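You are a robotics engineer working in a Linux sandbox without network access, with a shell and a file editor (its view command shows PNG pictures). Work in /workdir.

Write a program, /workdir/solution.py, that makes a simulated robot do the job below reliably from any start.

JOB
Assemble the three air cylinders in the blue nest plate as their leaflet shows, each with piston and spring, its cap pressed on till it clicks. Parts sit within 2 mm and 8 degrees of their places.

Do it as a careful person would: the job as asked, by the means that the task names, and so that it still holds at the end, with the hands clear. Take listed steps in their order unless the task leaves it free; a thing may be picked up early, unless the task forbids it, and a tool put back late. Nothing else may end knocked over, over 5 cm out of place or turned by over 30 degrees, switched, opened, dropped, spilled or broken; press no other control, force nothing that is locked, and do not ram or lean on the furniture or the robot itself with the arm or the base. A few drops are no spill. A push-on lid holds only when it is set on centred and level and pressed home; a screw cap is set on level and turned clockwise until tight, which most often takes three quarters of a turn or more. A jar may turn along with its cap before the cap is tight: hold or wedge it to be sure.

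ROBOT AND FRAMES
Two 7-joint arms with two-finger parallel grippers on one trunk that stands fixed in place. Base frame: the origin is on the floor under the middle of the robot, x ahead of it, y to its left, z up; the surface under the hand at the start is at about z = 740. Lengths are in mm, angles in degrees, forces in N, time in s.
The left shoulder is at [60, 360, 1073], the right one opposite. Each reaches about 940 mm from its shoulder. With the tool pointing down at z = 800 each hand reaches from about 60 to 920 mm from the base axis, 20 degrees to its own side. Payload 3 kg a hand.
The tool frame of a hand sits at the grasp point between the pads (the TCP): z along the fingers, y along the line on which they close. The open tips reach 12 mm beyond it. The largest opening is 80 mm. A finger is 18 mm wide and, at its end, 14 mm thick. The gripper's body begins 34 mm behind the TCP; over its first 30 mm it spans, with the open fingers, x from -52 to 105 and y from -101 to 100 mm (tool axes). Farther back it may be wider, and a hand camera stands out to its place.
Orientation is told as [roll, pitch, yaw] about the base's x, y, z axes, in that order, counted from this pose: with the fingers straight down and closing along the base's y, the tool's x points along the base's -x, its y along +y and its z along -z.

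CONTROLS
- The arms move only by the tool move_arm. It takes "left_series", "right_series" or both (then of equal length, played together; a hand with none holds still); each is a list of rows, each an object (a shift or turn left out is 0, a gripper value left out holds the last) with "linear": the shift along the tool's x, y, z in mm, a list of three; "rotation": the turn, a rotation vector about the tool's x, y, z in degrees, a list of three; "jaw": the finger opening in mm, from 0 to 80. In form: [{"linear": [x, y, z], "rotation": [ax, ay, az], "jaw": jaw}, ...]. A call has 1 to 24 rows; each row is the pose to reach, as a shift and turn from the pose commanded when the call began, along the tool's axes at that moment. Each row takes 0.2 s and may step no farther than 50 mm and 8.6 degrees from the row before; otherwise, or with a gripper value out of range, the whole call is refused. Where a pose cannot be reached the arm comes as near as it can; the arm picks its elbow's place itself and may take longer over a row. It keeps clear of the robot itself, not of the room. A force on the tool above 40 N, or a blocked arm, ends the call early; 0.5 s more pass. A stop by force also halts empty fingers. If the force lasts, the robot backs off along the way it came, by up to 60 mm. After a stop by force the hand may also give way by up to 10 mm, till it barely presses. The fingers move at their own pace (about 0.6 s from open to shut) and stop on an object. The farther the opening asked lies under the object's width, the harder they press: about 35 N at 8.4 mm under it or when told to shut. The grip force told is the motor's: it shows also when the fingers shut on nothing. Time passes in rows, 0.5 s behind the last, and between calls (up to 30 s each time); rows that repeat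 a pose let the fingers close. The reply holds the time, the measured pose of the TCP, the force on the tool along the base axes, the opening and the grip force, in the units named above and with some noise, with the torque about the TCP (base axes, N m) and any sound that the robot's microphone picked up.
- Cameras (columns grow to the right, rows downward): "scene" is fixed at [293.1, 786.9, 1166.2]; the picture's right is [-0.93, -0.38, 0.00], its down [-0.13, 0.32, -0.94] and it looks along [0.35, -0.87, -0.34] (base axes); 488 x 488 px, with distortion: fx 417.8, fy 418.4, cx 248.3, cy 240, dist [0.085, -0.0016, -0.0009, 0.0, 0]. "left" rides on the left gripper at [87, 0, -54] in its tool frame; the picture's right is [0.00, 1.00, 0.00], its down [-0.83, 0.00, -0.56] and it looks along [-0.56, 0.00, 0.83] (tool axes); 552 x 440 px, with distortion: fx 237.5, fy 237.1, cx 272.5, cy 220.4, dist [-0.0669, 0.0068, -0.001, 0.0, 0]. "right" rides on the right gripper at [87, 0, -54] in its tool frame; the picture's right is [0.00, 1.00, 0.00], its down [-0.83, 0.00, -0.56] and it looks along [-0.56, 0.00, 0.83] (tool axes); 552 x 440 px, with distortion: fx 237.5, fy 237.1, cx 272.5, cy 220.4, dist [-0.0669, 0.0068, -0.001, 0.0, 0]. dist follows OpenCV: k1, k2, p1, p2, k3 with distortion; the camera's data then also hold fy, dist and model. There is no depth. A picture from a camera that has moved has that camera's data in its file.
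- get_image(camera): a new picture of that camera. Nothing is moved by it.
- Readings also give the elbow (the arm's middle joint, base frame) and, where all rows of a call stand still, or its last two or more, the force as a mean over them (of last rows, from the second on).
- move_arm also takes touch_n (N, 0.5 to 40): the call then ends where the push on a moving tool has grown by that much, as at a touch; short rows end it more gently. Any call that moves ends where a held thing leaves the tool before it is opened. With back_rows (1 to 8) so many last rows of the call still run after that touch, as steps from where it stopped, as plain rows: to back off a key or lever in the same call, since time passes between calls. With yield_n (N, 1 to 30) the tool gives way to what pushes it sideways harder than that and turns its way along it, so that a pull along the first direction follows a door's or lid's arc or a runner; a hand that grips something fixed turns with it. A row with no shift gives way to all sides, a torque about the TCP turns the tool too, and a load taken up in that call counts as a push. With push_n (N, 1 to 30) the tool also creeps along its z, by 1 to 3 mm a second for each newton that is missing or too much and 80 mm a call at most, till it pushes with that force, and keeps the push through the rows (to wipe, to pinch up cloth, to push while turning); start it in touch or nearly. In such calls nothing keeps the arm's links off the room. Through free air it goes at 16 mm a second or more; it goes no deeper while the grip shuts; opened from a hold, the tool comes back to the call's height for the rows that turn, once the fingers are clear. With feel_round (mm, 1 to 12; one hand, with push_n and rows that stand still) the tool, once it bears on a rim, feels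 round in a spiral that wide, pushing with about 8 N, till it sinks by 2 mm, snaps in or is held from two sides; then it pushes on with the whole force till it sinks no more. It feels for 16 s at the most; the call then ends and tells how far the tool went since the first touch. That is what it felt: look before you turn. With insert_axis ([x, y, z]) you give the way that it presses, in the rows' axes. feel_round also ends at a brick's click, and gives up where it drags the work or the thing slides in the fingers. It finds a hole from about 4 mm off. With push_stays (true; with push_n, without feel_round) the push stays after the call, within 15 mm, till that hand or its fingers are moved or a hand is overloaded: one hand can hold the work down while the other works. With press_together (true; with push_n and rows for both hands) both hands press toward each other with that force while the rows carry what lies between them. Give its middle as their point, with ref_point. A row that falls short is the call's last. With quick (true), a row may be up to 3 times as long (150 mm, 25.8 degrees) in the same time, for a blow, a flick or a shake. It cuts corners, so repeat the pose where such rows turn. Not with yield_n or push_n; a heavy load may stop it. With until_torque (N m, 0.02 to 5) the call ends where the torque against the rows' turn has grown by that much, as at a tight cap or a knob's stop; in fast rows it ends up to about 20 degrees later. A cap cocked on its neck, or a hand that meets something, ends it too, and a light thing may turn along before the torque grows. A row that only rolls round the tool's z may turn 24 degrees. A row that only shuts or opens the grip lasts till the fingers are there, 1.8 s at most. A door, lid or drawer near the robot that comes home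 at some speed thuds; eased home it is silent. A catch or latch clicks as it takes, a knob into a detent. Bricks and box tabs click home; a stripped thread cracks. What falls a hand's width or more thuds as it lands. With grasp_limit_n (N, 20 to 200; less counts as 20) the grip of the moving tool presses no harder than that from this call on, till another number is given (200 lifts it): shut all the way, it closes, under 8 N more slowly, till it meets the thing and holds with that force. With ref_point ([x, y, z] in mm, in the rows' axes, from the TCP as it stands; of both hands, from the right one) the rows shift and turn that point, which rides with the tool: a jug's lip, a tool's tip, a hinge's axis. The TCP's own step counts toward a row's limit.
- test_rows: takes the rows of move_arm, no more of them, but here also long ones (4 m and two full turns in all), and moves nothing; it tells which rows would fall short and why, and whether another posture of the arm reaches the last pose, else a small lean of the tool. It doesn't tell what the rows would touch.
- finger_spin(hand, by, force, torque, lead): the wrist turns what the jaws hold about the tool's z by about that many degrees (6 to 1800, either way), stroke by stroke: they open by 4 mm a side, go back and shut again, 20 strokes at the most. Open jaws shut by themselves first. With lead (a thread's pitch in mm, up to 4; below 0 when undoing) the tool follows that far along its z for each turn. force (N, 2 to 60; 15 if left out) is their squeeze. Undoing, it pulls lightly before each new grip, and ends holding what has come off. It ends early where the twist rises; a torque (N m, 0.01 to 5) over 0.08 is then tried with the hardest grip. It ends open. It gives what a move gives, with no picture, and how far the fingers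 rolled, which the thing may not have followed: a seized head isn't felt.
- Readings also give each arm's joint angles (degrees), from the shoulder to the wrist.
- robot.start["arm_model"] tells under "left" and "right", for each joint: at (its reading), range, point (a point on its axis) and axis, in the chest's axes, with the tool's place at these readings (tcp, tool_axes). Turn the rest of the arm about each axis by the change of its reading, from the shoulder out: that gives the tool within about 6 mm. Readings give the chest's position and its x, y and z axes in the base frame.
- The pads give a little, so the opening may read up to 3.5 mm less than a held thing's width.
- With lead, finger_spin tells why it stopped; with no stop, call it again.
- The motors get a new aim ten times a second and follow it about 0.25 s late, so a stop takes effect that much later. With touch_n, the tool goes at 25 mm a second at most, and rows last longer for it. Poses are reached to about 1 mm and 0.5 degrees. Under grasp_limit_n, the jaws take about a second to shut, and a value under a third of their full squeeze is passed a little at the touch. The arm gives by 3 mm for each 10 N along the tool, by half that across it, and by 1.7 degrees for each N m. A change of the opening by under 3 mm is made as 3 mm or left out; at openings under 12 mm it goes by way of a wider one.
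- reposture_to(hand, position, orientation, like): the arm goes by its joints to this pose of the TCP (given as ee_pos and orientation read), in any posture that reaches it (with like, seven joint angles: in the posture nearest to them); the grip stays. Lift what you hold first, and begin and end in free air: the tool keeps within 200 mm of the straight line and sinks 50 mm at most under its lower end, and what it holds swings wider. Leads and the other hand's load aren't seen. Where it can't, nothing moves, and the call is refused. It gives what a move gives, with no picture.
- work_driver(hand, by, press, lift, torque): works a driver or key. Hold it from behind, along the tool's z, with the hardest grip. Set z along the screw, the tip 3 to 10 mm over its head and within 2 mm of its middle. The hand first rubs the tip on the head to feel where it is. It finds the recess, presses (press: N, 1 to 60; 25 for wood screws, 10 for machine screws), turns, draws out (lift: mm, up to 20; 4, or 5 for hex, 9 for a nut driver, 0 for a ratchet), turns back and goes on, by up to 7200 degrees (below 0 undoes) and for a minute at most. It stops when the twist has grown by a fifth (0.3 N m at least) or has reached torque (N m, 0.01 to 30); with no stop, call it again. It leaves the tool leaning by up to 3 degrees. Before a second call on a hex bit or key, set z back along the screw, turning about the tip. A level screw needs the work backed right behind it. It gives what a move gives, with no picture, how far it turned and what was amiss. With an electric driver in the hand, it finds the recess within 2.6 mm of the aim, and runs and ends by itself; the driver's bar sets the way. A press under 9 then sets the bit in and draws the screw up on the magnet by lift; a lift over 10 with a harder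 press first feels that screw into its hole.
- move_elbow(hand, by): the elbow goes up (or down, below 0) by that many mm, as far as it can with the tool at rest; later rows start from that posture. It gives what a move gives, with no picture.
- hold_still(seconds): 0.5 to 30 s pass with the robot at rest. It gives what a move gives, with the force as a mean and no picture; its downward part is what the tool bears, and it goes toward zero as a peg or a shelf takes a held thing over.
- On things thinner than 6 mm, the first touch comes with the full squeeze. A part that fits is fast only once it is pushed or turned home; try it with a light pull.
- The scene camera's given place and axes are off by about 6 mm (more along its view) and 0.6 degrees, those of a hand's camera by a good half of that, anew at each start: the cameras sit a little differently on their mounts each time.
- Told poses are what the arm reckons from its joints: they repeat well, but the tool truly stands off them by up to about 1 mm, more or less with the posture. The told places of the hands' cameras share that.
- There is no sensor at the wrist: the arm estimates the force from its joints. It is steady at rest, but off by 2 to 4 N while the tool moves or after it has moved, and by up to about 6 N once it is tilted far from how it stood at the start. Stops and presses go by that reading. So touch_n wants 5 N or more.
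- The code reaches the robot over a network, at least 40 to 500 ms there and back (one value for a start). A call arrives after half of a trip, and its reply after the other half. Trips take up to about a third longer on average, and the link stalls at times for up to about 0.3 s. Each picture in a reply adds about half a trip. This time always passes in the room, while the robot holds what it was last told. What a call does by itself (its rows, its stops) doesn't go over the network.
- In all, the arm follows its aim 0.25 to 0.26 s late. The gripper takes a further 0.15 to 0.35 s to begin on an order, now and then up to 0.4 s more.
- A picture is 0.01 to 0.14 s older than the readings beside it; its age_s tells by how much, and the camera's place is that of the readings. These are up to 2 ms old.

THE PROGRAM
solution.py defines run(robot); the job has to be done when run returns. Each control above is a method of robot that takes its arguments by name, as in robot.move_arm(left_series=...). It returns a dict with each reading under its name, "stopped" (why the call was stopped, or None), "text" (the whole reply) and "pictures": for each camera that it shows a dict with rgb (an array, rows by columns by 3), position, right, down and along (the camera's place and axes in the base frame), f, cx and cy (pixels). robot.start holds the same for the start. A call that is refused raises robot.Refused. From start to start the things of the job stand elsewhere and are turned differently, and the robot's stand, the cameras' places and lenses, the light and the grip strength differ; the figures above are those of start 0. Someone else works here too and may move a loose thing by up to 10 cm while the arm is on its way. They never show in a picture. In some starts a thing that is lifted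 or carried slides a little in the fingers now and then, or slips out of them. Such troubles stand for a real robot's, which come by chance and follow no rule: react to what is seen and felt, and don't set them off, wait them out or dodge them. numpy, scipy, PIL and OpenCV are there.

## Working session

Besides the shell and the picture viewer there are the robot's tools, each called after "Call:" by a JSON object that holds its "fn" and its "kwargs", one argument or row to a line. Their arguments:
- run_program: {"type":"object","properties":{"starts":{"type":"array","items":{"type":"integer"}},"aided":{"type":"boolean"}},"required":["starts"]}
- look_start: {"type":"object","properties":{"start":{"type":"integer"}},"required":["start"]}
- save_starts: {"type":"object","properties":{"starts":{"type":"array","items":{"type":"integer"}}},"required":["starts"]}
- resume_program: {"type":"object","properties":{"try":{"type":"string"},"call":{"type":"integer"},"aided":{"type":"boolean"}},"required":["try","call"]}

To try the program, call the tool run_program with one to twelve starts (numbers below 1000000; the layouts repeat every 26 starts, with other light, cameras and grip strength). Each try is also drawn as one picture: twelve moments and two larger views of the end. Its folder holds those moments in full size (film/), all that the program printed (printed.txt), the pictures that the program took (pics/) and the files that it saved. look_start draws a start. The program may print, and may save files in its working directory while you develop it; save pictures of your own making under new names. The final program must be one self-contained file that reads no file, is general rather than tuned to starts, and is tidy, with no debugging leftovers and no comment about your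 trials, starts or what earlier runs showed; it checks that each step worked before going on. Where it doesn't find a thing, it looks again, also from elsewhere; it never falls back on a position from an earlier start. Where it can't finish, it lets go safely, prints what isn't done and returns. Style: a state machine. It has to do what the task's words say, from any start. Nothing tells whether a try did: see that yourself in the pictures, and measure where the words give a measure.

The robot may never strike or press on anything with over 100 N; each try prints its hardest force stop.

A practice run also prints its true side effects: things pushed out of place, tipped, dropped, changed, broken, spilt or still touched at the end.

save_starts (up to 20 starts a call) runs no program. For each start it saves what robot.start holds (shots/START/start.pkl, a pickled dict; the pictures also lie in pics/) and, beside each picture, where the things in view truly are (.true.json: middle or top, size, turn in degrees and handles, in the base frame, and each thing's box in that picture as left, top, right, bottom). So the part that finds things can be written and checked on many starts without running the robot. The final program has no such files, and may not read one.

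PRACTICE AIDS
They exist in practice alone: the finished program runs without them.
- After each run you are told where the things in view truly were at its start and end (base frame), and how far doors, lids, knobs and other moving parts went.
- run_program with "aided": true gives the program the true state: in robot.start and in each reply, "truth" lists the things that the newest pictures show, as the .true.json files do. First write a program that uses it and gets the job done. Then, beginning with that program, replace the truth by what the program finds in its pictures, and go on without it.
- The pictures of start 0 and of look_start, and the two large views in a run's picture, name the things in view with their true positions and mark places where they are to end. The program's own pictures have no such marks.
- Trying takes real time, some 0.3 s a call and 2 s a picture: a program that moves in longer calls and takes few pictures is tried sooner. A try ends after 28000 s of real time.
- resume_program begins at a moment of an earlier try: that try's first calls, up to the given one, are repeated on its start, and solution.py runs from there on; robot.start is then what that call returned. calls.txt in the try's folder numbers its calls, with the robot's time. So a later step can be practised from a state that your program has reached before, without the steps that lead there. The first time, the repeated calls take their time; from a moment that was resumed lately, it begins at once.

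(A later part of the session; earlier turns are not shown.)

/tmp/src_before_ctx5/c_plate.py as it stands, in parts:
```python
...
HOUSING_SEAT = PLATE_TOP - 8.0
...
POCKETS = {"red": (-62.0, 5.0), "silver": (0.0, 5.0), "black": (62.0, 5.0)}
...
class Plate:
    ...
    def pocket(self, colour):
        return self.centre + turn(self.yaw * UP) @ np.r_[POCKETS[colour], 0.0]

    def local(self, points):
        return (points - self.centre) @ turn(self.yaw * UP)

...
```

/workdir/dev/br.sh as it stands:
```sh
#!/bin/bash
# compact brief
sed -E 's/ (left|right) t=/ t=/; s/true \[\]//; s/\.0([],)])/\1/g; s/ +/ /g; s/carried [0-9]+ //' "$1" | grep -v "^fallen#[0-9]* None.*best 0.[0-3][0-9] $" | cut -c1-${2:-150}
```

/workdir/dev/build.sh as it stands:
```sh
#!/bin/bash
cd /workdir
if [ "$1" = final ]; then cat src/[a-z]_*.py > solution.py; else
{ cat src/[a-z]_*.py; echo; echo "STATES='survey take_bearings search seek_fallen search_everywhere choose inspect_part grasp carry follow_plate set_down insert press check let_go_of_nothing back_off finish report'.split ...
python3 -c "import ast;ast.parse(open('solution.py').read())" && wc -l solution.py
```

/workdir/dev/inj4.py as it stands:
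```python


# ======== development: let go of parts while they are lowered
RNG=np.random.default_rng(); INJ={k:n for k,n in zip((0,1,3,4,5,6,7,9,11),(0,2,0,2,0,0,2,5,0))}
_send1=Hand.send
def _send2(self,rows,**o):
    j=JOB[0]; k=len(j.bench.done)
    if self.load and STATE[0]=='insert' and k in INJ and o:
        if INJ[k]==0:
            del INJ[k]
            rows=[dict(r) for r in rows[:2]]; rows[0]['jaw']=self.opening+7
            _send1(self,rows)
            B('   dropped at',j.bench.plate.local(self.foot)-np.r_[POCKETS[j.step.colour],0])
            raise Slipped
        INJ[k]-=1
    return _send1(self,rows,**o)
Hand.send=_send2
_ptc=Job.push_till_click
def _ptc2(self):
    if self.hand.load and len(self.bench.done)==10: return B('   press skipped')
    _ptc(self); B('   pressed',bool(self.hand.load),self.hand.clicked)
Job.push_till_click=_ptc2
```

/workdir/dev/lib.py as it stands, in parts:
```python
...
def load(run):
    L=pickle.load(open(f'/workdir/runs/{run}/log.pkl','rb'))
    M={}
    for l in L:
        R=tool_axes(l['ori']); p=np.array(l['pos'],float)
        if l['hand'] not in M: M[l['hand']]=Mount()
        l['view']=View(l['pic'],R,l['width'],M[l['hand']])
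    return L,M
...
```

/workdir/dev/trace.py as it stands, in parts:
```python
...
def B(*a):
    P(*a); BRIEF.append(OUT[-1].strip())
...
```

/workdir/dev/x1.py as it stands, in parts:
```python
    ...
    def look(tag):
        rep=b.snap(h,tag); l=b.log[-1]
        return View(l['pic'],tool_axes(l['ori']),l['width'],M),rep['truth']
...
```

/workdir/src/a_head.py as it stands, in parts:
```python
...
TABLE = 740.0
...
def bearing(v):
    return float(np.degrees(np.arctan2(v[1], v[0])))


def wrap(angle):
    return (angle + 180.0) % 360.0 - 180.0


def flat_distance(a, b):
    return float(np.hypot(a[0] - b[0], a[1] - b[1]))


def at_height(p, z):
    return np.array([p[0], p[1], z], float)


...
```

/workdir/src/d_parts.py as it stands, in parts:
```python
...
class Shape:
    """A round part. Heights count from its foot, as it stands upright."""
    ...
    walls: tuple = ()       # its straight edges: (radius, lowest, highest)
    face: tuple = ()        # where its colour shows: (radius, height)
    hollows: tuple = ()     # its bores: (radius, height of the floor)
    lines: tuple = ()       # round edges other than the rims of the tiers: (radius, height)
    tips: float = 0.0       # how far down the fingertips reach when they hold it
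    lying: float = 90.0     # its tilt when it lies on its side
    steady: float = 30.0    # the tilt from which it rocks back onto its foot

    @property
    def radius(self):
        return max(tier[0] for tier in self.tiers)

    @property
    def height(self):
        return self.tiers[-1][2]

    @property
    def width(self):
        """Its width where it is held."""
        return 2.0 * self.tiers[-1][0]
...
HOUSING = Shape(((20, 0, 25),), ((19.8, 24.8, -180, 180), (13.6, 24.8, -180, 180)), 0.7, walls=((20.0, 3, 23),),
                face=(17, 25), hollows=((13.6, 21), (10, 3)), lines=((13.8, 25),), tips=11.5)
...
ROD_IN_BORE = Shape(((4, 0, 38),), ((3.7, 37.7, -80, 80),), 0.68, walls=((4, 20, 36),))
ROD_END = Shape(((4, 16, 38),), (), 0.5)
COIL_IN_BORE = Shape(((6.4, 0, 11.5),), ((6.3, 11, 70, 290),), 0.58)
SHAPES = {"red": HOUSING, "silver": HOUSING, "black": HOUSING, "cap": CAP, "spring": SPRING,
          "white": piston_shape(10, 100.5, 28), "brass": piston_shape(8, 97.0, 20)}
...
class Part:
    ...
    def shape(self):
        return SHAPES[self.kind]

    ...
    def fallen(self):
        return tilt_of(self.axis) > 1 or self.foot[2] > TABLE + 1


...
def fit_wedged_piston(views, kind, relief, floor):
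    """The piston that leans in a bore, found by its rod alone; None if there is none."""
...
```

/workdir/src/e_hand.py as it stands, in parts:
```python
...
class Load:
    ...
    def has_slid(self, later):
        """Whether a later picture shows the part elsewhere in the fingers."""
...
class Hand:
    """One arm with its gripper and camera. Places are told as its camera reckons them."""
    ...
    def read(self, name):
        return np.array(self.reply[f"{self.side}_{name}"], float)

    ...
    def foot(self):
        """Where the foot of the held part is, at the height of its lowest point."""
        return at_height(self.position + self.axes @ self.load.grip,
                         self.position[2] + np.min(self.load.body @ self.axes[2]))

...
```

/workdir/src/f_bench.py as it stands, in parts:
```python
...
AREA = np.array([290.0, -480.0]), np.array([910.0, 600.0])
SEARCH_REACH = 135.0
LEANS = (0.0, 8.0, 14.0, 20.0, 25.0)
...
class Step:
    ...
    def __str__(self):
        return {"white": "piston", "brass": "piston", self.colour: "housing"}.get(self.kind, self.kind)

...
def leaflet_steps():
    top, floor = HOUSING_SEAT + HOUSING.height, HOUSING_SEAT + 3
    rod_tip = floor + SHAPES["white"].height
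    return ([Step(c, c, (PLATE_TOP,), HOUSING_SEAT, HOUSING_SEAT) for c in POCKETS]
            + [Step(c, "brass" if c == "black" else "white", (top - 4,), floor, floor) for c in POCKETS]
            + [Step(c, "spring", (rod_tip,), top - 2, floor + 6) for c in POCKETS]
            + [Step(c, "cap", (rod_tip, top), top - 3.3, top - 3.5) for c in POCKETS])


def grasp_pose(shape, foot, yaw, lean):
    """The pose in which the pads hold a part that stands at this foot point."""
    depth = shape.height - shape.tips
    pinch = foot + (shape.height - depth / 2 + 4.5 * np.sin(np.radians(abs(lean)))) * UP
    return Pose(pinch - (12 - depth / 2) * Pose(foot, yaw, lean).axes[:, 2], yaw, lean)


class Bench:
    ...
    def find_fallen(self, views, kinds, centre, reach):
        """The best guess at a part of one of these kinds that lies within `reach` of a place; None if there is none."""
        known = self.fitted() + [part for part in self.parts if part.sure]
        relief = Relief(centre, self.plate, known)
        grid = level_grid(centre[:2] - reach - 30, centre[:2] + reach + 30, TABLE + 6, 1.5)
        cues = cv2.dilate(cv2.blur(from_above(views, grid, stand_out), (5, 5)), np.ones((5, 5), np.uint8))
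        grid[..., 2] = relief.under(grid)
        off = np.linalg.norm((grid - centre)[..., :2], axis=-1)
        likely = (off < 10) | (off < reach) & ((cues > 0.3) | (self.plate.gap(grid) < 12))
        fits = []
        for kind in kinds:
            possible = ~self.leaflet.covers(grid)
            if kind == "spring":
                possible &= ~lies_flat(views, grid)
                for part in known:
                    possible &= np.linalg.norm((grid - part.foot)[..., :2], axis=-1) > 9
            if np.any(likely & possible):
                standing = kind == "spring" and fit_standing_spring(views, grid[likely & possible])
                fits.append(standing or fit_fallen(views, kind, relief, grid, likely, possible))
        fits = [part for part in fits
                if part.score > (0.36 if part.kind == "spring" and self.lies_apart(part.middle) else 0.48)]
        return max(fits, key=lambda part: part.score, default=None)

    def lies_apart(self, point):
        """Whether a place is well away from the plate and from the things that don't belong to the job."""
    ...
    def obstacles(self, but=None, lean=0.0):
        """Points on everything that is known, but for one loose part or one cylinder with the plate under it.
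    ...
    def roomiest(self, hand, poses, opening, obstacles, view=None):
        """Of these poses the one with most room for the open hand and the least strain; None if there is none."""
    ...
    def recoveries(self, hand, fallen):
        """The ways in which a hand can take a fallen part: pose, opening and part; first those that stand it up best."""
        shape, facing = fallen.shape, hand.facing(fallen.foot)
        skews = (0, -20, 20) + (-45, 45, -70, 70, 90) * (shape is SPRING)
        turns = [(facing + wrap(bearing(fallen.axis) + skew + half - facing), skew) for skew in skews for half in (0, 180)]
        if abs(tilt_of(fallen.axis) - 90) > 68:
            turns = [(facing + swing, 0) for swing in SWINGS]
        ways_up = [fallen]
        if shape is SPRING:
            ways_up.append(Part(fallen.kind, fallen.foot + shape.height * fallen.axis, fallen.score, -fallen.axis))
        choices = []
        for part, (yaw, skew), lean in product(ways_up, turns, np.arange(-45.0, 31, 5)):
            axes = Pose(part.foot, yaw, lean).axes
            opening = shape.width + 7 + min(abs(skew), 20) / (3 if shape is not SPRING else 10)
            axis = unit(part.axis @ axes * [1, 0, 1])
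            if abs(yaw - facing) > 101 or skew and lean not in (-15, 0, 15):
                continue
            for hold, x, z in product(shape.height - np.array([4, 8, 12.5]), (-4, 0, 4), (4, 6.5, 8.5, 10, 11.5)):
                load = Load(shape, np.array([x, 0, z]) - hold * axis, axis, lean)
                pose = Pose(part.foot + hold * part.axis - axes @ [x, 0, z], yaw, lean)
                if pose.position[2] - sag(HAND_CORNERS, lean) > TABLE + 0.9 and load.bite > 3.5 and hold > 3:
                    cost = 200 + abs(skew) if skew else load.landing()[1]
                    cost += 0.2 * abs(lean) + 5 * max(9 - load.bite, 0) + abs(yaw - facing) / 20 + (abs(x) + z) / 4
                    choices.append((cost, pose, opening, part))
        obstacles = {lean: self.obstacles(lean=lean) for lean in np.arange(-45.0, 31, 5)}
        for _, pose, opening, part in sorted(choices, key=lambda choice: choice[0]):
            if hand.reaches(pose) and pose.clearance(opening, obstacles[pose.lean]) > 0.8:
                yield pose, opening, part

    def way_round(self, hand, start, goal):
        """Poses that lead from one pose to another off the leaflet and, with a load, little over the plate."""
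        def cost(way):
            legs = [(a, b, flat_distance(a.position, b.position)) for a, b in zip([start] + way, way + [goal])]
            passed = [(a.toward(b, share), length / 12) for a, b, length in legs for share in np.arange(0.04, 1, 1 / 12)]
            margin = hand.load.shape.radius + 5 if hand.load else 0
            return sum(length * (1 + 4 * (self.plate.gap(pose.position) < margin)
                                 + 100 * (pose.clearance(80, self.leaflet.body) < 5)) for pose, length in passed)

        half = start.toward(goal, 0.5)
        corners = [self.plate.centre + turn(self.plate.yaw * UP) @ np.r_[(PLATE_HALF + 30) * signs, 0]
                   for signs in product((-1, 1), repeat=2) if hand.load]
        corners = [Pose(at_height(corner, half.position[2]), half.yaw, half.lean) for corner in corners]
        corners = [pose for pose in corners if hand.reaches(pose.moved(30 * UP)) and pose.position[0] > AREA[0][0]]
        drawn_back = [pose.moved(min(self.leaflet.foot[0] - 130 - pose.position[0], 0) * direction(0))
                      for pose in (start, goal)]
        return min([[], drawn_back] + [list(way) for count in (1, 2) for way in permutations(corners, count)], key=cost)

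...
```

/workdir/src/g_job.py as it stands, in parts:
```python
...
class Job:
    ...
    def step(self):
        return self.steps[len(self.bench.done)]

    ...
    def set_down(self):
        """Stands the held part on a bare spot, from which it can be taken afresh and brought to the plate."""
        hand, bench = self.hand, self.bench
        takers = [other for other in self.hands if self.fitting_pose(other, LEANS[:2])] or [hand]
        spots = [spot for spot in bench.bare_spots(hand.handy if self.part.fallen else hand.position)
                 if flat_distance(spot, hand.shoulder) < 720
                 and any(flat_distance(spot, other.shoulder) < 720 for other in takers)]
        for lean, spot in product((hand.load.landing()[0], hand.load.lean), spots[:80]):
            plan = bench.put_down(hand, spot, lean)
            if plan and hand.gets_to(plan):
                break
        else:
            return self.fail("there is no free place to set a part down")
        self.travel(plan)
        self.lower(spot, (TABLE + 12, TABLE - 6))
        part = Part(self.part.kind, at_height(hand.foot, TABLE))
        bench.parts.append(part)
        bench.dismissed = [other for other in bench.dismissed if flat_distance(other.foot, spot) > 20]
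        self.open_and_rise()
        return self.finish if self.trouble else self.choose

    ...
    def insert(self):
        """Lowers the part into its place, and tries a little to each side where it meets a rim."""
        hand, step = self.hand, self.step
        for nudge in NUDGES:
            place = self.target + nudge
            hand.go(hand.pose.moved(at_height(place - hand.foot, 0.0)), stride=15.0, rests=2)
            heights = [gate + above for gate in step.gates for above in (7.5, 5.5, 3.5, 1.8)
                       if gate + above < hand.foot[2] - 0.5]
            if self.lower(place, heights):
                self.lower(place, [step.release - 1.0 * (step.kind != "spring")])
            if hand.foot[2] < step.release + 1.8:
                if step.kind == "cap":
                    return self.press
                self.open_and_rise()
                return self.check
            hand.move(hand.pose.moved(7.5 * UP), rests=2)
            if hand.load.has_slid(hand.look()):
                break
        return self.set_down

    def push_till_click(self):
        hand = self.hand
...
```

```bash
cd /workdir && python3 - <<'E'
import re
p='src/d_parts.py'; s=open(p).read()
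s=s.replace("ROD_END = Shape(((4, 16, 38),), (), 0.5)","ROD_END = Shape(((4, 16, 38),), (), 0.38)")
open(p,'w').write(s)
p='src/f_bench.py'; s=open(p).read()
s=s.replace('''    @property
    def empty_pockets(self):
        return [colour for colour in POCKETS if all(step.colour != colour for step in self.done)]
''','''    def pockets_with(self, count):
        return [colour for colour in POCKETS if sum(step.colour == colour for step in self.done) == count]

    @property
    def empty_pockets(self):
        return self.pockets_with(0)
''')
s=s.replace('''        return max(fits, key=lambda part: part.score, default=None)

    def lies_apart''','''        for kind, colour in product(kinds, self.pockets_with(1)):
            floor = at_height(self.plate.pocket(colour), BORE_FLOOR)
            if kind in PISTONS and flat_distance(floor, centre) < reach + 5:
                fits.append(fit_wedged_piston(views, kind, relief, floor))
        return max(filter(None, fits), key=lambda part: part.score, default=None)

    def lies_apart''')
s=s.replace('''    top, floor = HOUSING_SEAT + HOUSING.height, HOUSING_SEAT + 3
    rod_tip = floor + SHAPES["white"].height
''','''    top, floor = HOUSING_SEAT + HOUSING.height, BORE_FLOOR
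    rod_tip = floor + SHAPES["white"].height
''')
s=s.replace('''        return {"white": "piston", "brass": "piston", self.colour: "housing"}.get(self.kind, self.kind)''','''        return "piston" if self.kind in PISTONS else "housing" if self.kind in POCKETS else self.kind''')
s=s.replace('''SEARCH_REACH = 135.0''','''BORE_FLOOR = HOUSING_SEAT + 3
PISTONS = ("white", "brass")
SEARCH_REACH = 135.0''')
open(p,'w').write(s)
p='src/g_job.py'; s=open(p).read()
s=s.replace('''            if hand.load.has_slid(hand.look()):
                break
        return self.set_down
''','''            if hand.load.has_slid(hand.look()):
                break
        self.suspects = [at_height(self.target, TABLE)]
        return self.set_down
''')
s=s.replace("return self.finish if self.trouble else self.choose","return self.finish if self.trouble else self.seek_fallen")
open(p,'w').write(s)
E
dev/build.sh dev/inj4.py; cat dev/trace.py | head -80
```

```text
1974 solution.py


# ======== development tracing
import pickle, time, traceback
np.set_printoptions(precision=1,suppress=True,linewidth=220)
LOG=[]; STATE=['']; JOB=[None]; T0=time.time(); OUT=[]; BRIEF=[]
def P(*a):
    OUT.append(' '.join(map(str,a))); print(*a,flush=True)
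def B(*a):
    P(*a); BRIEF.append(OUT[-1].strip())
NAME={'red cylinder housing':'red','silver cylinder housing':'silver','black cylinder housing':'black','white piston':'white','small brass piston':'brass','return spring':'spring','blue end cap':'cap'}
def _truth(kind,near,r=40):
    seen={}
    for l in LOG[-4:]:
        for t in l['truth'] or []:
            if NAME.get(t['name'])==kind and flat_distance(t['centre'],near)<r: seen[tuple(t['centre'])]=(t['centre'],t['tilt'],t['yaw'])
    return list(seen.values())
def _look(self):
    rep=self.robot.get_image(camera=self.side); picture=rep['pictures'][self.side]
    class R:
        def get_image(s,camera): return rep
    robot,self.robot=self.robot,R()
    view=_look0(self); self.robot=robot
    j=JOB[0]; ld=self.load
    LOG.append(dict(tag='%d %s'%(len(j.bench.done),STATE[0]),hand=self.side,pic=picture,pos=self.read('ee_pos'),ori=self.read('orientation'),width=self.opening,truth=rep.get('truth'),mount=self.mount.value.copy(),load=ld and dict(kind=j.part.kind,grip=ld.grip,axis=ld.axis),plate=j.bench.plate and (j.bench.plate.centre,j.bench.plate.yaw),target=j.target,bias=self.bias,parts=[(p.kind,p.foot,p.score) for p in j.bench.parts],lost=dict(j.bench.lost)))
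    return view
_look0=Hand.look; Hand.look=_look
_send0=Hand.send; NCALL=[0]; CARRIED=[0.0,0.0]
def _send(self,rows,**o):
    p0=self.position
    try: return _send0(self,rows,**o)
    finally:
        if self.load: CARRIED[0]+=np.linalg.norm(self.position-p0); CARRIED[1]+=np.linalg.norm(self.position-p0)
        else: CARRIED[1]=0
        JOINTS.append((self.side,STATE[0],self.position,self.pose.yaw,self.pose.lean,self.read('joint angles'),self.read('joint angles')-self.easy_joints(self.pose),self.read('elbow')))
        r=self.reply; extra=[l for l in r['text'].split('\n') if not l.startswith(('left','right','chest','time','stopped','stops so'))]
        if r['stopped'] or extra or (o.get('touch_n') and STATE[0] in('insert','press')):
            j=JOB[0]; f=self.foot if self.load else self.position
            P('      call',f-(at_height(j.target,0) if j.target is not None and STATE[0] in('insert','press') else 0),'F',r[self.side+'_ft_force'],'w',self.opening,o.get('touch_n',''),(r['stopped'] or '').replace('the force on the tool changed by as much as was asked; the commanded pose now lies on the row\'s line, as far along as the tool got','TOUCH')[:200],extra or '')
Hand.send=_send
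_locate0=locate
def locate(view,shape,guess,reach):
    f,s=_locate0(view,shape,guess,reach)
    P('    locate#%d'%(len(LOG)-1),[k for k,v in {**SHAPES,'housing':HOUSING,'pocket':POCKET}.items() if v is shape][-1:],f,'d',(f-guess)[:2],'score %.2f slant %.0f'%(s,view.slant(f))); return f,s
_fp0=fit_plate
def fit_plate(view,guess,empty,**k):
    p,s=_fp0(view,guess,empty,**k); P('    plate#%d'%(len(LOG)-1),p.centre-guess.centre,'%.2f support %.2f'%(p.yaw-guess.yaw,s)); return p,s
_cal0=calibrate
def calibrate(views,guess,empty):
    p,s=_cal0(views,guess,empty); P('    cal',views[0].mount.value,p.centre,'%.1f'%p.yaw,np.round(100*s)); return p,s
_coil0=coil_in_bore
def coil_in_bore(view,foot):
    s=_coil0(view,foot); P('    coil %.2f'%s); return s
_note0=Bench.note
def _note(self,*a,**k):
    _note0(self,*a,**k); P('    parts',' '.join('%s(%d,%d)%.2f'%(p.kind,*p.foot[:2],p.score) for p in self.parts),'lost',dict(self.lost))
Bench.note=_note
_ff0=Bench.find_fallen
def _ff(self,views,kinds,centre,reach):
    p=_ff0(self,views,kinds,centre,reach); LOG[-1]['fallen']=dict(n=len(views),kinds=kinds,centre=centre,reach=reach)
    B('    fallen#%d'%(len(LOG)-1),*((p.kind,p.middle,'tilt %.0f bear %.0f score %.2f'%(tilt_of(p.axis),bearing(p.axis),p.score)) if p else ('None',centre[:2],'best %.2f'%BEST[0])),'true',_truth(p.kind if p else kinds[0],centre,75 if reach>20 else 15)); BEST[0]=0; return p
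BEST=[0]; _fit0=fit_fallen
def fit_fallen(*a):
    p=_fit0(*a); BEST[0]=max(BEST[0],p.score); return p
_uw0=Hand.unwind
def _uw(self):
    B('    UNWIND',self.side,self.position,self.read('joint angles')); _uw0(self); B('      ->',self.read('joint angles'))
Hand.unwind=_uw
JOINTS=[]
Bench.find_fallen=_ff
_pd0=Bench.put_down
def _pd(self,hand,spot,lean):
    p=_pd0(self,hand,spot,lean)
    if p: P('    put_down',spot[:2],'yaw %.0f lean %.0f tilt %.0f'%(p.yaw,p.lean,tilt_of(p.axes@hand.load.axis)))
    return p
Bench.put_down=_pd
def _wrap(name):
    f=getattr(Job,name)
    def g(self):
        STATE[0]=name; h=self.hand
```

Call:
{"fn": "run_program", "kwargs": {
  "starts": [7,14,21],
  "aided": true
}}

```text
start 7: the program ran to its end; ended at 776 s after 497 calls; force stops 0; side effects: none; picture: runs/023_start7/film.png
truly, at the start (base frame, mm): blue nest plate middle [567.0, 121.0, 749.0], turned -113.0 degrees; red cylinder housing middle [566.0, -65.0, 752.0], turned -130.0 degrees; white piston middle [498.0, -109.0, 759.0], turned 27.0 degrees; return spring middle [678.0, -198.0, 746.0], turned -179.0 degrees; silver cylinder housing middle [494.0, 357.0, 752.0], turned 138.0 degrees; white piston middle [686.0, 66.0, 759.0], turned -122.0 degrees; return spring middle [704.0, 122.0, 746.0], turned 52.0 degrees; black cylinder housing middle [713.0, 176.0, 752.0], turned -122.0 degrees; small brass piston middle [649.0, -31.0, 759.0], turned 24.0 degrees; return spring middle [776.0, 7.0, 746.0], turned -92.0 degrees; blue end cap middle [774.0, 283.0, 746.0], turned -133.0 degrees; blue end cap middle [718.0, -131.0, 746.0], turned -52.0 degrees; blue end cap middle [566.0, -162.0, 746.0], turned -12.0 degrees; solenoid coil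 middle [642.0, 455.0, 754.0], turned -85.0 degrees; yellow coil cap middle [698.0, 455.0, 747.0], turned 90.0 degrees; pressure gauge middle [763.0, 455.0, 764.0], turned -90.0 degrees
truly, at the end (base frame, mm): blue nest plate middle [567.0, 121.0, 749.0], turned -113.0 degrees; red cylinder housing middle [597.0, 177.0, 762.0], turned -121.0 degrees; white piston middle [597.0, 177.0, 772.0], turned -49.0 degrees; silver cylinder housing middle [572.0, 120.0, 762.0], turned 75.0 degrees; white piston middle [572.0, 120.0, 772.0], turned -121.0 degrees; black cylinder housing middle [548.0, 62.0, 762.0], turned -158.0 degrees; small brass piston middle [548.0, 62.0, 772.0], turned 31.0 degrees; blue end cap middle [548.0, 62.0, 777.0], turned 162.0 degrees; blue end cap middle [572.0, 120.0, 779.0], turned -58.0 degrees; blue end cap middle [597.0, 177.0, 777.0], turned 12.0 degrees; solenoid coil middle [642.0, 455.0, 754.0], turned -85.0 degrees; yellow coil cap middle [698.0, 455.0, 747.0], turned 90.0 degrees; brass thumb nut middle [578.0, 515.0, 747.0], turned 90.0 degrees; pressure gauge middle [763.0, 455.0, 764.0], turned -90.0 degrees; solenoid coil middle [642.0, 514.0, 754.0], turned -102.0 degrees; air cylinder leaflet middle [952.0, 90.0, 873.0], turned -90.0 degrees
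                                                       
                                                                                                                                                                                                                                                                                                                                                                                                                
                                                                                                                                                                                                                                                                                                                                                                                                                
                                                                                                                                                                                                                                                                                                                                                                                                                
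                                                                                                                                                                                                                                                                                                                                                                                                                
                                                                                                                                                                                                                                                                                                                                                                                                                
                                                                                                                                                                                                                                                                                                                                                                                                                
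[12] report left t=776   done 12 None

start 14: the program ran to its end; ended at 837 s after 496 calls; force stops 0; side effects: none; picture: runs/023_start14/film.png
truly, at the start (base frame, mm): blue nest plate middle [543.0, -15.0, 749.0], turned -83.0 degrees; red cylinder housing middle [634.0, 187.0, 752.0], turned 160.0 degrees; white piston middle [808.0, -193.0, 759.0], turned -152.0 degrees; return spring middle [532.0, -187.0, 746.0], turned -117.0 degrees; silver cylinder housing middle [633.0, 54.0, 752.0], turned -110.0 degrees; white piston middle [700.0, 48.0, 759.0], turned -112.0 degrees; return spring middle [726.0, -379.0, 746.0], turned -133.0 degrees; black cylinder housing middle [797.0, 121.0, 752.0], turned 6.0 degrees; small brass piston middle [773.0, -233.0, 759.0], turned -41.0 degrees; return spring middle [846.0, -180.0, 746.0], turned -113.0 degrees; blue end cap middle [710.0, -38.0, 746.0], turned -169.0 degrees; blue end cap middle [647.0, -106.0, 746.0], turned 73.0 degrees; blue end cap middle [775.0, 41.0, 746.0], turned -94.0 degrees; solenoid coil middle [692.0, 356.0, 754.0], turned -85.0 degrees; yellow coil cap middle [748.0, 355.0, 747.0], turned 90.0 degrees; air cylinder leaflet middle [953.0, 70.0, 873.0], turned -88.0 degrees
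truly, at the end (base frame, mm): blue nest plate middle [542.0, -14.0, 749.0], turned -84.0 degrees; red cylinder housing middle [541.0, 48.0, 762.0], turned 137.0 degrees; white piston middle [547.0, -14.0, 772.0], turned -133.0 degrees; return spring middle [532.0, -187.0, 746.0], turned -117.0 degrees; silver cylinder housing middle [547.0, -14.0, 762.0], turned -129.0 degrees; white piston middle [541.0, 48.0, 772.0], turned -119.0 degrees; return spring middle [726.0, -379.0, 746.0], turned -133.0 degrees; black cylinder housing middle [441.0, -178.0, 752.0], turned -27.0 degrees; small brass piston middle [441.0, -175.0, 771.0], turned -152.0 degrees; return spring middle [846.0, -180.0, 746.0], turned -113.0 degrees; blue end cap middle [710.0, -38.0, 746.0], turned -169.0 degrees; blue end cap middle [647.0, -106.0, 746.0], turned 73.0 degrees; blue end cap middle [775.0, 41.0, 746.0], turned -94.0 degrees; brass thumb nut middle [628.0, 475.0, 747.0], turned 90.0 degrees; brass thumb nut middle [628.0, 415.0, 747.0], turned 90.0 degrees; solenoid coil middle [692.0, 476.0, 754.0], turned -82.0 degrees
            
                                                                                                                                                                                                                                                                                                                                                                                                                
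                                                                                                                                                                                                                                                                                                                                                                                                                
                                                                                                                                                                                                                                                                                                                                                                                                                
                                                                                                                                                                                                                                                                                                                                                                                                                
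                                                                                                                                                                                                                                                                                                                                                                                                                
                                                                                                                                                                                                                                                                                                                                                                                                                
[5] report right t=837   done 5 the plate or a housing in it was not found again

start 21: the program ran to its end; ended at 1369 s after 745 calls; force stops 0; side effects: none; picture: runs/023_start21/film.png
truly, at the start (base frame, mm): blue nest plate middle [591.0, 9.0, 749.0], turned -83.0 degrees; red cylinder housing middle [806.0, 63.0, 752.0], turned 65.0 degrees; white piston middle [772.0, -311.0, 759.0], turned 3.0 degrees; return spring middle [592.0, 137.0, 746.0], turned 97.0 degrees; silver cylinder housing middle [771.0, 260.0, 752.0], turned 47.0 degrees; white piston middle [461.0, 5.0, 759.0], turned -83.0 degrees; return spring middle [690.0, 164.0, 746.0], turned -27.0 degrees; black cylinder housing middle [516.0, 329.0, 752.0], turned -101.0 degrees; small brass piston middle [743.0, -30.0, 759.0], turned -103.0 degrees; return spring middle [692.0, -2.0, 746.0], turned 135.0 degrees; blue end cap middle [712.0, 46.0, 746.0], turned 96.0 degrees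; blue end cap middle [574.0, -207.0, 746.0], turned -158.0 degrees; blue end cap middle [803.0, -58.0, 746.0], turned -172.0 degrees; solenoid coil middle [642.0, 406.0, 754.0], turned -85.0 degrees; brass thumb nut middle [578.0, 465.0, 747.0], turned 90.0 degrees; solenoid coil middle [642.0, 464.0, 754.0], turned -102.0 degrees
truly, at the end (base frame, mm): blue nest plate middle [588.0, 7.0, 749.0], turned -81.0 degrees; red cylinder housing middle [583.0, 68.0, 762.0], turned 56.0 degrees; white piston middle [592.0, 7.0, 772.0], turned -66.0 degrees; return spring middle [592.0, 137.0, 746.0], turned 97.0 degrees; silver cylinder housing middle [592.0, 7.0, 762.0], turned 22.0 degrees; white piston middle [583.0, 68.0, 772.0], turned -44.0 degrees; return spring middle [690.0, 164.0, 746.0], turned -27.0 degrees; black cylinder housing middle [470.0, -149.0, 752.0], turned -180.0 degrees; small brass piston middle [664.0, -164.0, 759.0], turned -87.0 degrees; return spring middle [692.0, -2.0, 746.0], turned 135.0 degrees; blue end cap middle [712.0, 46.0, 746.0], turned 96.0 degrees; blue end cap middle [574.0, -207.0, 746.0], turned -158.0 degrees; blue end cap middle [803.0, -58.0, 746.0], turned -172.0 degrees; brass thumb nut middle [578.0, 525.0, 747.0], turned 90.0 degrees; brass thumb nut middle [578.0, 465.0, 747.0], turned 90.0 degrees; solenoid coil middle [642.0, 526.0, 754.0], turned -82.0 degrees
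           
                                                                                                                                                                                                                                                                                                                                                                                                                
                                                                                                                                                                                                                                                                                                                                                                                                                
                                                                                                                                                                                                                                                                                                                                                                                                                
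                                                                                                                                                                                                                                                                                                                                                                                                                
                                                                                                                                                                                                                                                                                                                                                                                                                
                                                                                                                                                                                                                                                                                                                                                                                                                
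[5] report right t=1369   done 5 the plate or a housing in it was not found again
```

```bash
cd /workdir && dev/br.sh runs/023_start14/brief.txt | cut -c1-260; echo ------; dev/br.sh runs/023_start21/brief.txt | cut -c1-260; echo; echo -----;  dev/br.sh runs/023_start7/brief.txt | cut -c1-260
```

```text
dropped at [ 0.6 0.6 32.2]
!! Slipped insert red [541.9 45.5 813.8] (this 295)
dropped at [ 0.3 -0. 3.4]
!! Slipped insert silver [548.7 -16.1 784.7] (this 258)
dropped at [-0.3 0.8 39.4]
!! Slipped insert white [541.7 46.1 835.7] (this 232)
dropped at [ 0.3 -0.8 15.9]
!! Slipped insert white [548.2 -15.5 811. ] (this 437)
[4] search t=328
fallen#71 white [545.9 -18.9 773.7] tilt 15 bear -124 score 0.54 true [([546, -19, 774], 17, -132), ([541, 47, 772], 0, -118)]
fallen#75 white [546.1 -19.1 772.1] tilt 17 bear -126 score 0.62 true [([546, -19, 774], 17, -132)]
[4] grasp t=380 yaw 35 lean 0
[4] set_down t=401
dropped at [ 0.2 -0.4 39.4]
!! Slipped insert brass [555.6 -76.5 834.8] (this 366)
[5] search t=490
fallen#95 brass [552.7 -73.3 778.4] tilt 10 bear 155 score 0.64 true [([553, -75, 779], 14, -25)]
fallen#99 brass [552.9 -74.1 778.4] tilt 13 bear 147 score 0.59 true [([553, -75, 779], 14, -25)]
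[5] grasp t=542 yaw 40 lean 0
[5] set_down t=562
SLID#103 brass
[5] set_down t=592
!! Slipped set_down brass [ 649.8 -210.8 838.6] (this 502) stopped in row 8 (right hand): the held thing left the tool; the commanded pose is now the 
[5] search t=597
[5] follow_plate t=631
SLID#117 brass
[5] set_down t=651
[5] follow_plate t=680
[5] follow_plate t=701
[5] follow_plate t=721
[5] follow_plate t=742
[5] set_down t=742
!! Slipped set_down brass [ 739.8 -150.8 835.6] (this 2742) stopped in row 8 (right hand): the held thing left the tool; the commanded pose is now the
[5] search t=746
fallen#147 brass [ 705.1 -163.7 746.2] tilt 97 bear -152 score 0.52 true [([705, -163, 746], 98, -63)]
fallen#151 brass [ 704.9 -163.7 746.3] tilt 97 bear -152 score 0.56 true [([705, -163, 746], 98, -63)]
[5] grasp t=798 yaw 28 lean 25
[5] set_down t=819
carried 7948
------
dropped at [ 0.2 0.2 32.2]
!! Slipped insert red [588. 72. 813.7] (this 295)
dropped at [ 0.3 -0.1 3.5]
!! Slipped insert silver [595.6 10. 784.3] (this 455)
!! Slipped carry black [564.5 258.7 823.4] (this 146) stopped in row 4 (left hand): the held thing left the tool; the commanded pose is now the measur
[2] search t=263
dropped at [-0.3 0.7 39.2]
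!! Slipped insert white [588.8 72.3 834.3] (this 476)
[3] search t=371
fallen#75 white [585.2 69.5 772.6] tilt 15 bear -149 score 0.71 true [([585, 68, 774], 16, -71)]
fallen#79 white [585.3 69. 771.9] tilt 15 bear -149 score 0.68 true [([585, 68, 774], 16, -71)]
[3] grasp t=428 yaw -59 lean 0
[3] set_down t=452
[3] follow_plate t=485
dropped at [ 0. -1.1 16.5]
!! Slipped insert white [591.9 7.9 811.4] (this 516)
[4] search t=582
fallen#105 white [587.9 3.6 772.7] tilt 24 bear -146 score 0.57 true [([587, 3, 774], 25, 60), ([583, 69, 772], 0, -45)]
fallen#109 white [587.6 3.4 772.9] tilt 24 bear -146 score 0.61 true [([587, 3, 774], 25, 60)]
[4] grasp t=639 yaw 34 lean 5
[4] set_down t=660
!! Slipped grasp white [ 470. -179.6 837. ] (this 60) stopped in row 6 (right hand): the held thing left the tool; the commanded pose is now the measu
[4] search t=691
fallen#121 white [ 502.4 -147.2 747.3] tilt 101 bear 43 score 0.67 true [([502, -147, 747], 101, -99)]
fallen#125 white [ 502.1 -147.3 747.3] tilt 101 bear 44 score 0.67 true [([502, -147, 747], 101, -99)]
[4] grasp t=748 yaw 44 lean 0
[4] set_down t=768
[4] search t=787
fallen#136 white [ 447. -229.4 747.5] tilt 101 bear -69 score 0.63 true [([447, -229, 747], 101, 146)]
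fallen#140 white [ 447.2 -229.4 747.5] tilt 101 bear -69 score 0.65 true [([447, -229, 747], 101, 146)]
[4] grasp t=840 yaw 111 lean 20
[4] set_down t=861
dropped at [-1.2 0.2 40. ]
!! Slipped insert brass [602.9 -51.7 834.4] (this 212)
[5] search t=965
fallen#160 brass [602.2 -57.2 777.6] tilt 14 bear -110 score 0.55 true [([601, -57, 781], 15, -100)]
fallen#164 brass [602.3 -58. 778.9] tilt 13 bear -113 score 0.58 true [([601, -57, 781], 15, -100)]
[5] grasp t=1025 yaw 19 lean 0
[5] set_down t=1047
SLID#168 brass
[5] set_down t=1084
[5] follow_plate t=1115
SLID#177 brass
[5] set_down t=1140
[5] follow_plate t=1172
SLID#186 brass
[5] set_down t=1198
!! Slipped grasp brass [ 710.9 -120.1 817.3] (this 40) stopped in row 4 (right hand): the held thing left the tool; the commanded pose is now the meas
[5] search t=1228
[5] follow_plate t=1270
SLID#202 brass
[5] set_down t=1294
[5] follow_plate t=1328
[5] follow_plate t=1354
[5] set_down t=1354
carried 11078

-----
dropped at [-0.1 0.8 31.9]
!! Slipped insert red [597.1 176.8 814.2] (this 477)
dropped at [ 0.1 -0.3 3. ]
!! Slipped insert silver [571.9 119.6 784.6] (this 709)
dropped at [ 0.2 -0.9 52.8]
!! Slipped insert white [595.9 176. 847.1] (this 452)
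[3] search t=281
dropped at [-0.3 -1. 16.6]
!! Slipped insert white [570.9 120.8 812.3] (this 212)
[4] search t=376
fallen#82 white [579.4 116.4 777.1] tilt 31 bear -25 score 0.58 true [([596, 176, 772], 0, -49), ([579, 116, 776], 32, -120)]
fallen#86 white [579.2 116.6 777. ] tilt 32 bear -25 score 0.63 true [([579, 116, 776], 32, -120)]
[4] grasp t=424 yaw -25 lean -30
[4] set_down t=443
dropped at [-0.6 0.6 38.8]
!! Slipped insert brass [548.4 63.2 834. ] (this 202)
dropped at [-0.1 -1. 40.9]
!! Slipped insert spring [596. 177.4 815.3] (this 184)
dropped at [ 0.6 -0.7 36.4]
!! Slipped insert spring [571.9 119.6 811.6] (this 487)
dropped at [ 0.2 -0.5 22.8]
!! Slipped insert cap [596.5 176.2 798.5] (this 524)
pressed False True
press skipped
pressed False True
dropped at [-0.6 -0.1 41.4]
!! Slipped insert cap [547.9 63.4 817.3] (this 512)
pressed False True
carried 6199
```

```bash
cd /workdir && grep -h "held thing left" runs/01[5-9]*/brief.txt runs/02*/brief.txt | awk '{print $3,$4}' | sort | uniq -c; grep -h "held thing left" runs/01[5-9]*/brief.txt runs/02*/brief.txt | cut -c1-90; ls -d runs/01[5-9]* runs/02* | wc -l; grep -c "SLID" runs/01[5-9]*/brief.txt runs/02*/brief.txt | tr '\n' ' '; sed -n 80,140p dev/trace.py
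```

```text
      1 carry black
      1 carry cap
      2 carry silver
      3 carry spring
      1 carry white
      2 grasp black
      3 grasp brass
      2 grasp cap
      1 grasp silver
      1 grasp spring
      2 grasp white
      3 set_down brass
!! Slipped carry silver [519.4 295.8 822.6] carried 638 (this 162) stopped in row 5 (left 
!! Slipped carry silver [548.5 266.9 823.1] carried 776 (this 138) stopped in row 4 (left 
!! Slipped set_down brass [457.6 246.4 768.2] carried 5201 (this 180) stopped in row 11 (l
!! Slipped grasp brass [425.1 180.2 835.3] carried 6368 (this 58) stopped in row 4 (left h
!! Slipped carry spring [613.7 199.5 815.4] carried 11266 (this 249) stopped in row 8 (lef
!! Slipped grasp cap [518.  292.5 818. ] carried 11988 (this 60) stopped in row 5 (left ha
!! Slipped carry spring [577.1 194.1 814.6] carried 4281 (this 214) stopped in row 7 (left
!! Slipped grasp black [696.3 131.2 823.4] carried 2007 (this 60) stopped in row 6 (left h
!! Slipped grasp brass [545.9 241.1 836.8] carried 6739 (this 60) stopped in row 6 (left h
!! Slipped grasp spring [ 725.9 -379.4  815.4] carried 3198 (this 60) stopped in row 5 (ri
!! Slipped grasp cap [774.3  40.3 806.8] carried 5235 (this 49) stopped in row 5 (left han
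!! Slipped grasp silver [770.7 260.3 822.9] carried 400 (this 60) stopped in row 6 (left h
!! Slipped carry white [502.2 212.2 837.6] carried 1740 (this 239) stopped in row 8 (left 
!! Slipped grasp white [568.5 201.2 802. ] carried 2275 (this 45) stopped in row 4 (left h
!! Slipped carry spring [ 678.8 -196.3  816.7] carried 2668 (this 79) stopped in row 2 (ri
!! Slipped grasp black [732.9 -39.  822.1] carried 1245 (this 59) stopped in row 5 (left h
!! Slipped carry cap [ 586.9 -117.3  818.7] carried 5123 (this 273) stopped in row 6 (righ
!! Slipped set_down brass [ 649.8 -210.8  838.6] carried 3610 (this 502) stopped in row 8 
!! Slipped set_down brass [ 739.8 -150.8  835.6] carried 7566 (this 2742) stopped in row 8
!! Slipped carry black [564.5 258.7 823.4] carried 895 (this 146) stopped in row 4 (left h
!! Slipped grasp white [ 470.  -179.6  837. ] carried 4391 (this 60) stopped in row 6 (rig
!! Slipped grasp brass [ 710.9 -120.1  817.3] carried 8711 (this 40) stopped in row 4 (rig
33
runs/015_start0/brief.txt:0 runs/015_start12/brief.txt:0 runs/015_start16/brief.txt:1 runs/015_start2/brief.txt:0 runs/016_start20/brief.txt:0 runs/016_start6/brief.txt:0 runs/018_start12/brief.txt:6 runs/018_start16/brief.txt:0 runs/018_start2/brief.txt:1 runs/018_start20/brief.txt:0 runs/019_start14/brief.txt:1 runs/019_start21/brief.txt:0 runs/019_start7/brief.txt:0 runs/019_start9/brief.txt:0 runs/020_start1/brief.txt:0 runs/020_start10/brief.txt:0 runs/020_start11/brief.txt:0 runs/020_start17/brief.txt:1 runs/020_start18/brief.txt:0 runs/020_start19/brief.txt:0 runs/020_start22/brief.txt:0 runs/020_start24/brief.txt:0 runs/020_start25/brief.txt:0 runs/020_start29/brief.txt:0 runs/021_start36/brief.txt:0 runs/021_start37/brief.txt:0 runs/021_start45/brief.txt:0 runs/021_start48/brief.txt:18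 runs/023_start14/brief.txt:2 runs/023_start21/brief.txt:4 runs/023_start7/brief.txt:0         STATE[0]=name; h=self.hand
        (B if name in 'search search_everywhere follow_plate set_down back_off'.split() or name=='grasp' and self.part.fallen else P)('[%d] %s %s t=%.0f'%(len(self.bench.done),name,h.side,h.reply['time']), ('yaw %.0f lean %.0f'%(self.plan.yaw,self.plan.lean)) if name in('grasp','insert') else '', ('%s %s'%(self.part.kind,self.part.foot[:2])) if name=='inspect_part' else '')
        try: return f(self)
        except (Slipped,Blocked) as e: B('  !!',type(e).__name__,name,self.part and self.part.kind,self.hand.position,'carried %.0f (this %.0f)'%tuple(CARRIED),(self.hand.reply['stopped'] or '')[:110]); raise
    setattr(Job,name,g)
for _n in STATES: 
    if hasattr(Job,_n): _wrap(_n)
_hs0=Load.has_slid
def _hs(self,later):
    r=_hs0(self,later)
    if r: B('    SLID#%d'%(len(LOG)-1),JOB[0].part.kind)
    return r
Load.has_slid=_hs
def main(robot): JOB[0].run()
def run(robot):
    JOB[0]=Job(robot)
    try: main(robot)
    except Exception: B(traceback.format_exc())
    pickle.dump(LOG,open('log.pkl','wb')); pickle.dump(JOINTS,open('joints.pkl','wb'))
    open('brief.txt','w').write('\n'.join(BRIEF)+'\ncarried %.0f\n'%CARRIED[0])
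    print(('\n'+' '*400)*7+'\n'+OUT[-1],'done',len(JOB[0].bench.done),JOB[0].trouble)
```

```bash
cd /workdir && python3 - <<'E'
p='src/f_bench.py'; s=open(p).read()
s=s.replace('''    def pockets_with(self, count):
        return [colour for colour in POCKETS if sum(step.colour == colour for step in self.done) == count]

    @property
    def empty_pockets(self):
        return self.pockets_with(0)
''','''    @property
    def empty_pockets(self):
        return [colour for colour in POCKETS if all(step.colour != colour for step in self.done)]

    def open_bores(self, near, reach):
        """The fitted housings within `reach` of a place that have no piston yet: colour and middle of the floor."""
        fitted = Counter(step.colour for step in self.done)
        floors = [(colour, at_height(self.plate.pocket(colour), BORE_FLOOR)) for colour in POCKETS]
        return [(colour, floor) for colour, floor in floors
                if fitted[colour] == 1 and flat_distance(floor, near) < reach]
''')
s=s.replace('''        for kind, colour in product(kinds, self.pockets_with(1)):
            floor = at_height(self.plate.pocket(colour), BORE_FLOOR)
            if kind in PISTONS and flat_distance(floor, centre) < reach + 5:
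                fits.append(fit_wedged_piston(views, kind, relief, floor))
''','''        fits += [fit_wedged_piston(views, kind, relief, floor)
                 for kind in kinds if kind in PISTONS for _, floor in self.open_bores(centre, reach + 5)]
''')
s=s.replace('''        shape, facing = fallen.shape, hand.facing(fallen.foot)
        skews''','''        shape, facing = fallen.shape, hand.facing(fallen.foot)
        for colour, floor in self.open_bores(fallen.foot, 5):
            if fallen.kind in PISTONS and fallen.foot[2] < floor[2] + 14:
                yield from self.straightening(hand, fallen, colour, floor)
                return
        skews''')
s=s.replace('''    def way_round(self''','''    def straightening(self, hand, piston, colour, floor):
        """The grasp that pushes a piston upright in its bore as the fingers close, so that it doesn't jam."""
        facing = hand.facing(floor)
        opening = 2 * flat_distance(piston.foot + piston.shape.height * piston.axis, floor) + piston.shape.width + 10
        poses = [grasp_pose(piston.shape, floor, facing + wrap(bearing(piston.axis) + side - facing), 0.0)
                 for side in (-90, 90)]
        pose = self.roomiest(hand, poses, opening, self.obstacles(colour))
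        return [(pose, opening, Part(piston.kind, floor))] if pose else []

    def way_round(self''')
open(p,'w').write(s)
E
cat > dev/inj5.py <<'E'


# ======== development: let go of pistons while they are lowered; stop after the pistons
INJ={3:[0,1],4:[2,1],5:[0,0,1]}
_send1=Hand.send
def _send2(self,rows,**o):
    j=JOB[0]; k=len(j.bench.done)
    if self.load and STATE[0]=='insert' and INJ.get(k) and o:
        if INJ[k][0]==0:
            INJ[k].pop(0)
            rows=[dict(r) for r in rows[:2]]; rows[0]['jaw']=self.opening+7
            _send1(self,rows)
            B('   dropped at',j.bench.plate.local(self.foot)-np.r_[POCKETS[j.step.colour],0])
            raise Slipped
        INJ[k][0]-=1
    return _send1(self,rows,**o)
Hand.send=_send2
_ch=Job.choose
Job.choose=lambda self: self.finish if len(self.bench.done)==6 else _ch(self)
E
dev/build.sh dev/inj5.py
```

```text
1986 solution.py
```

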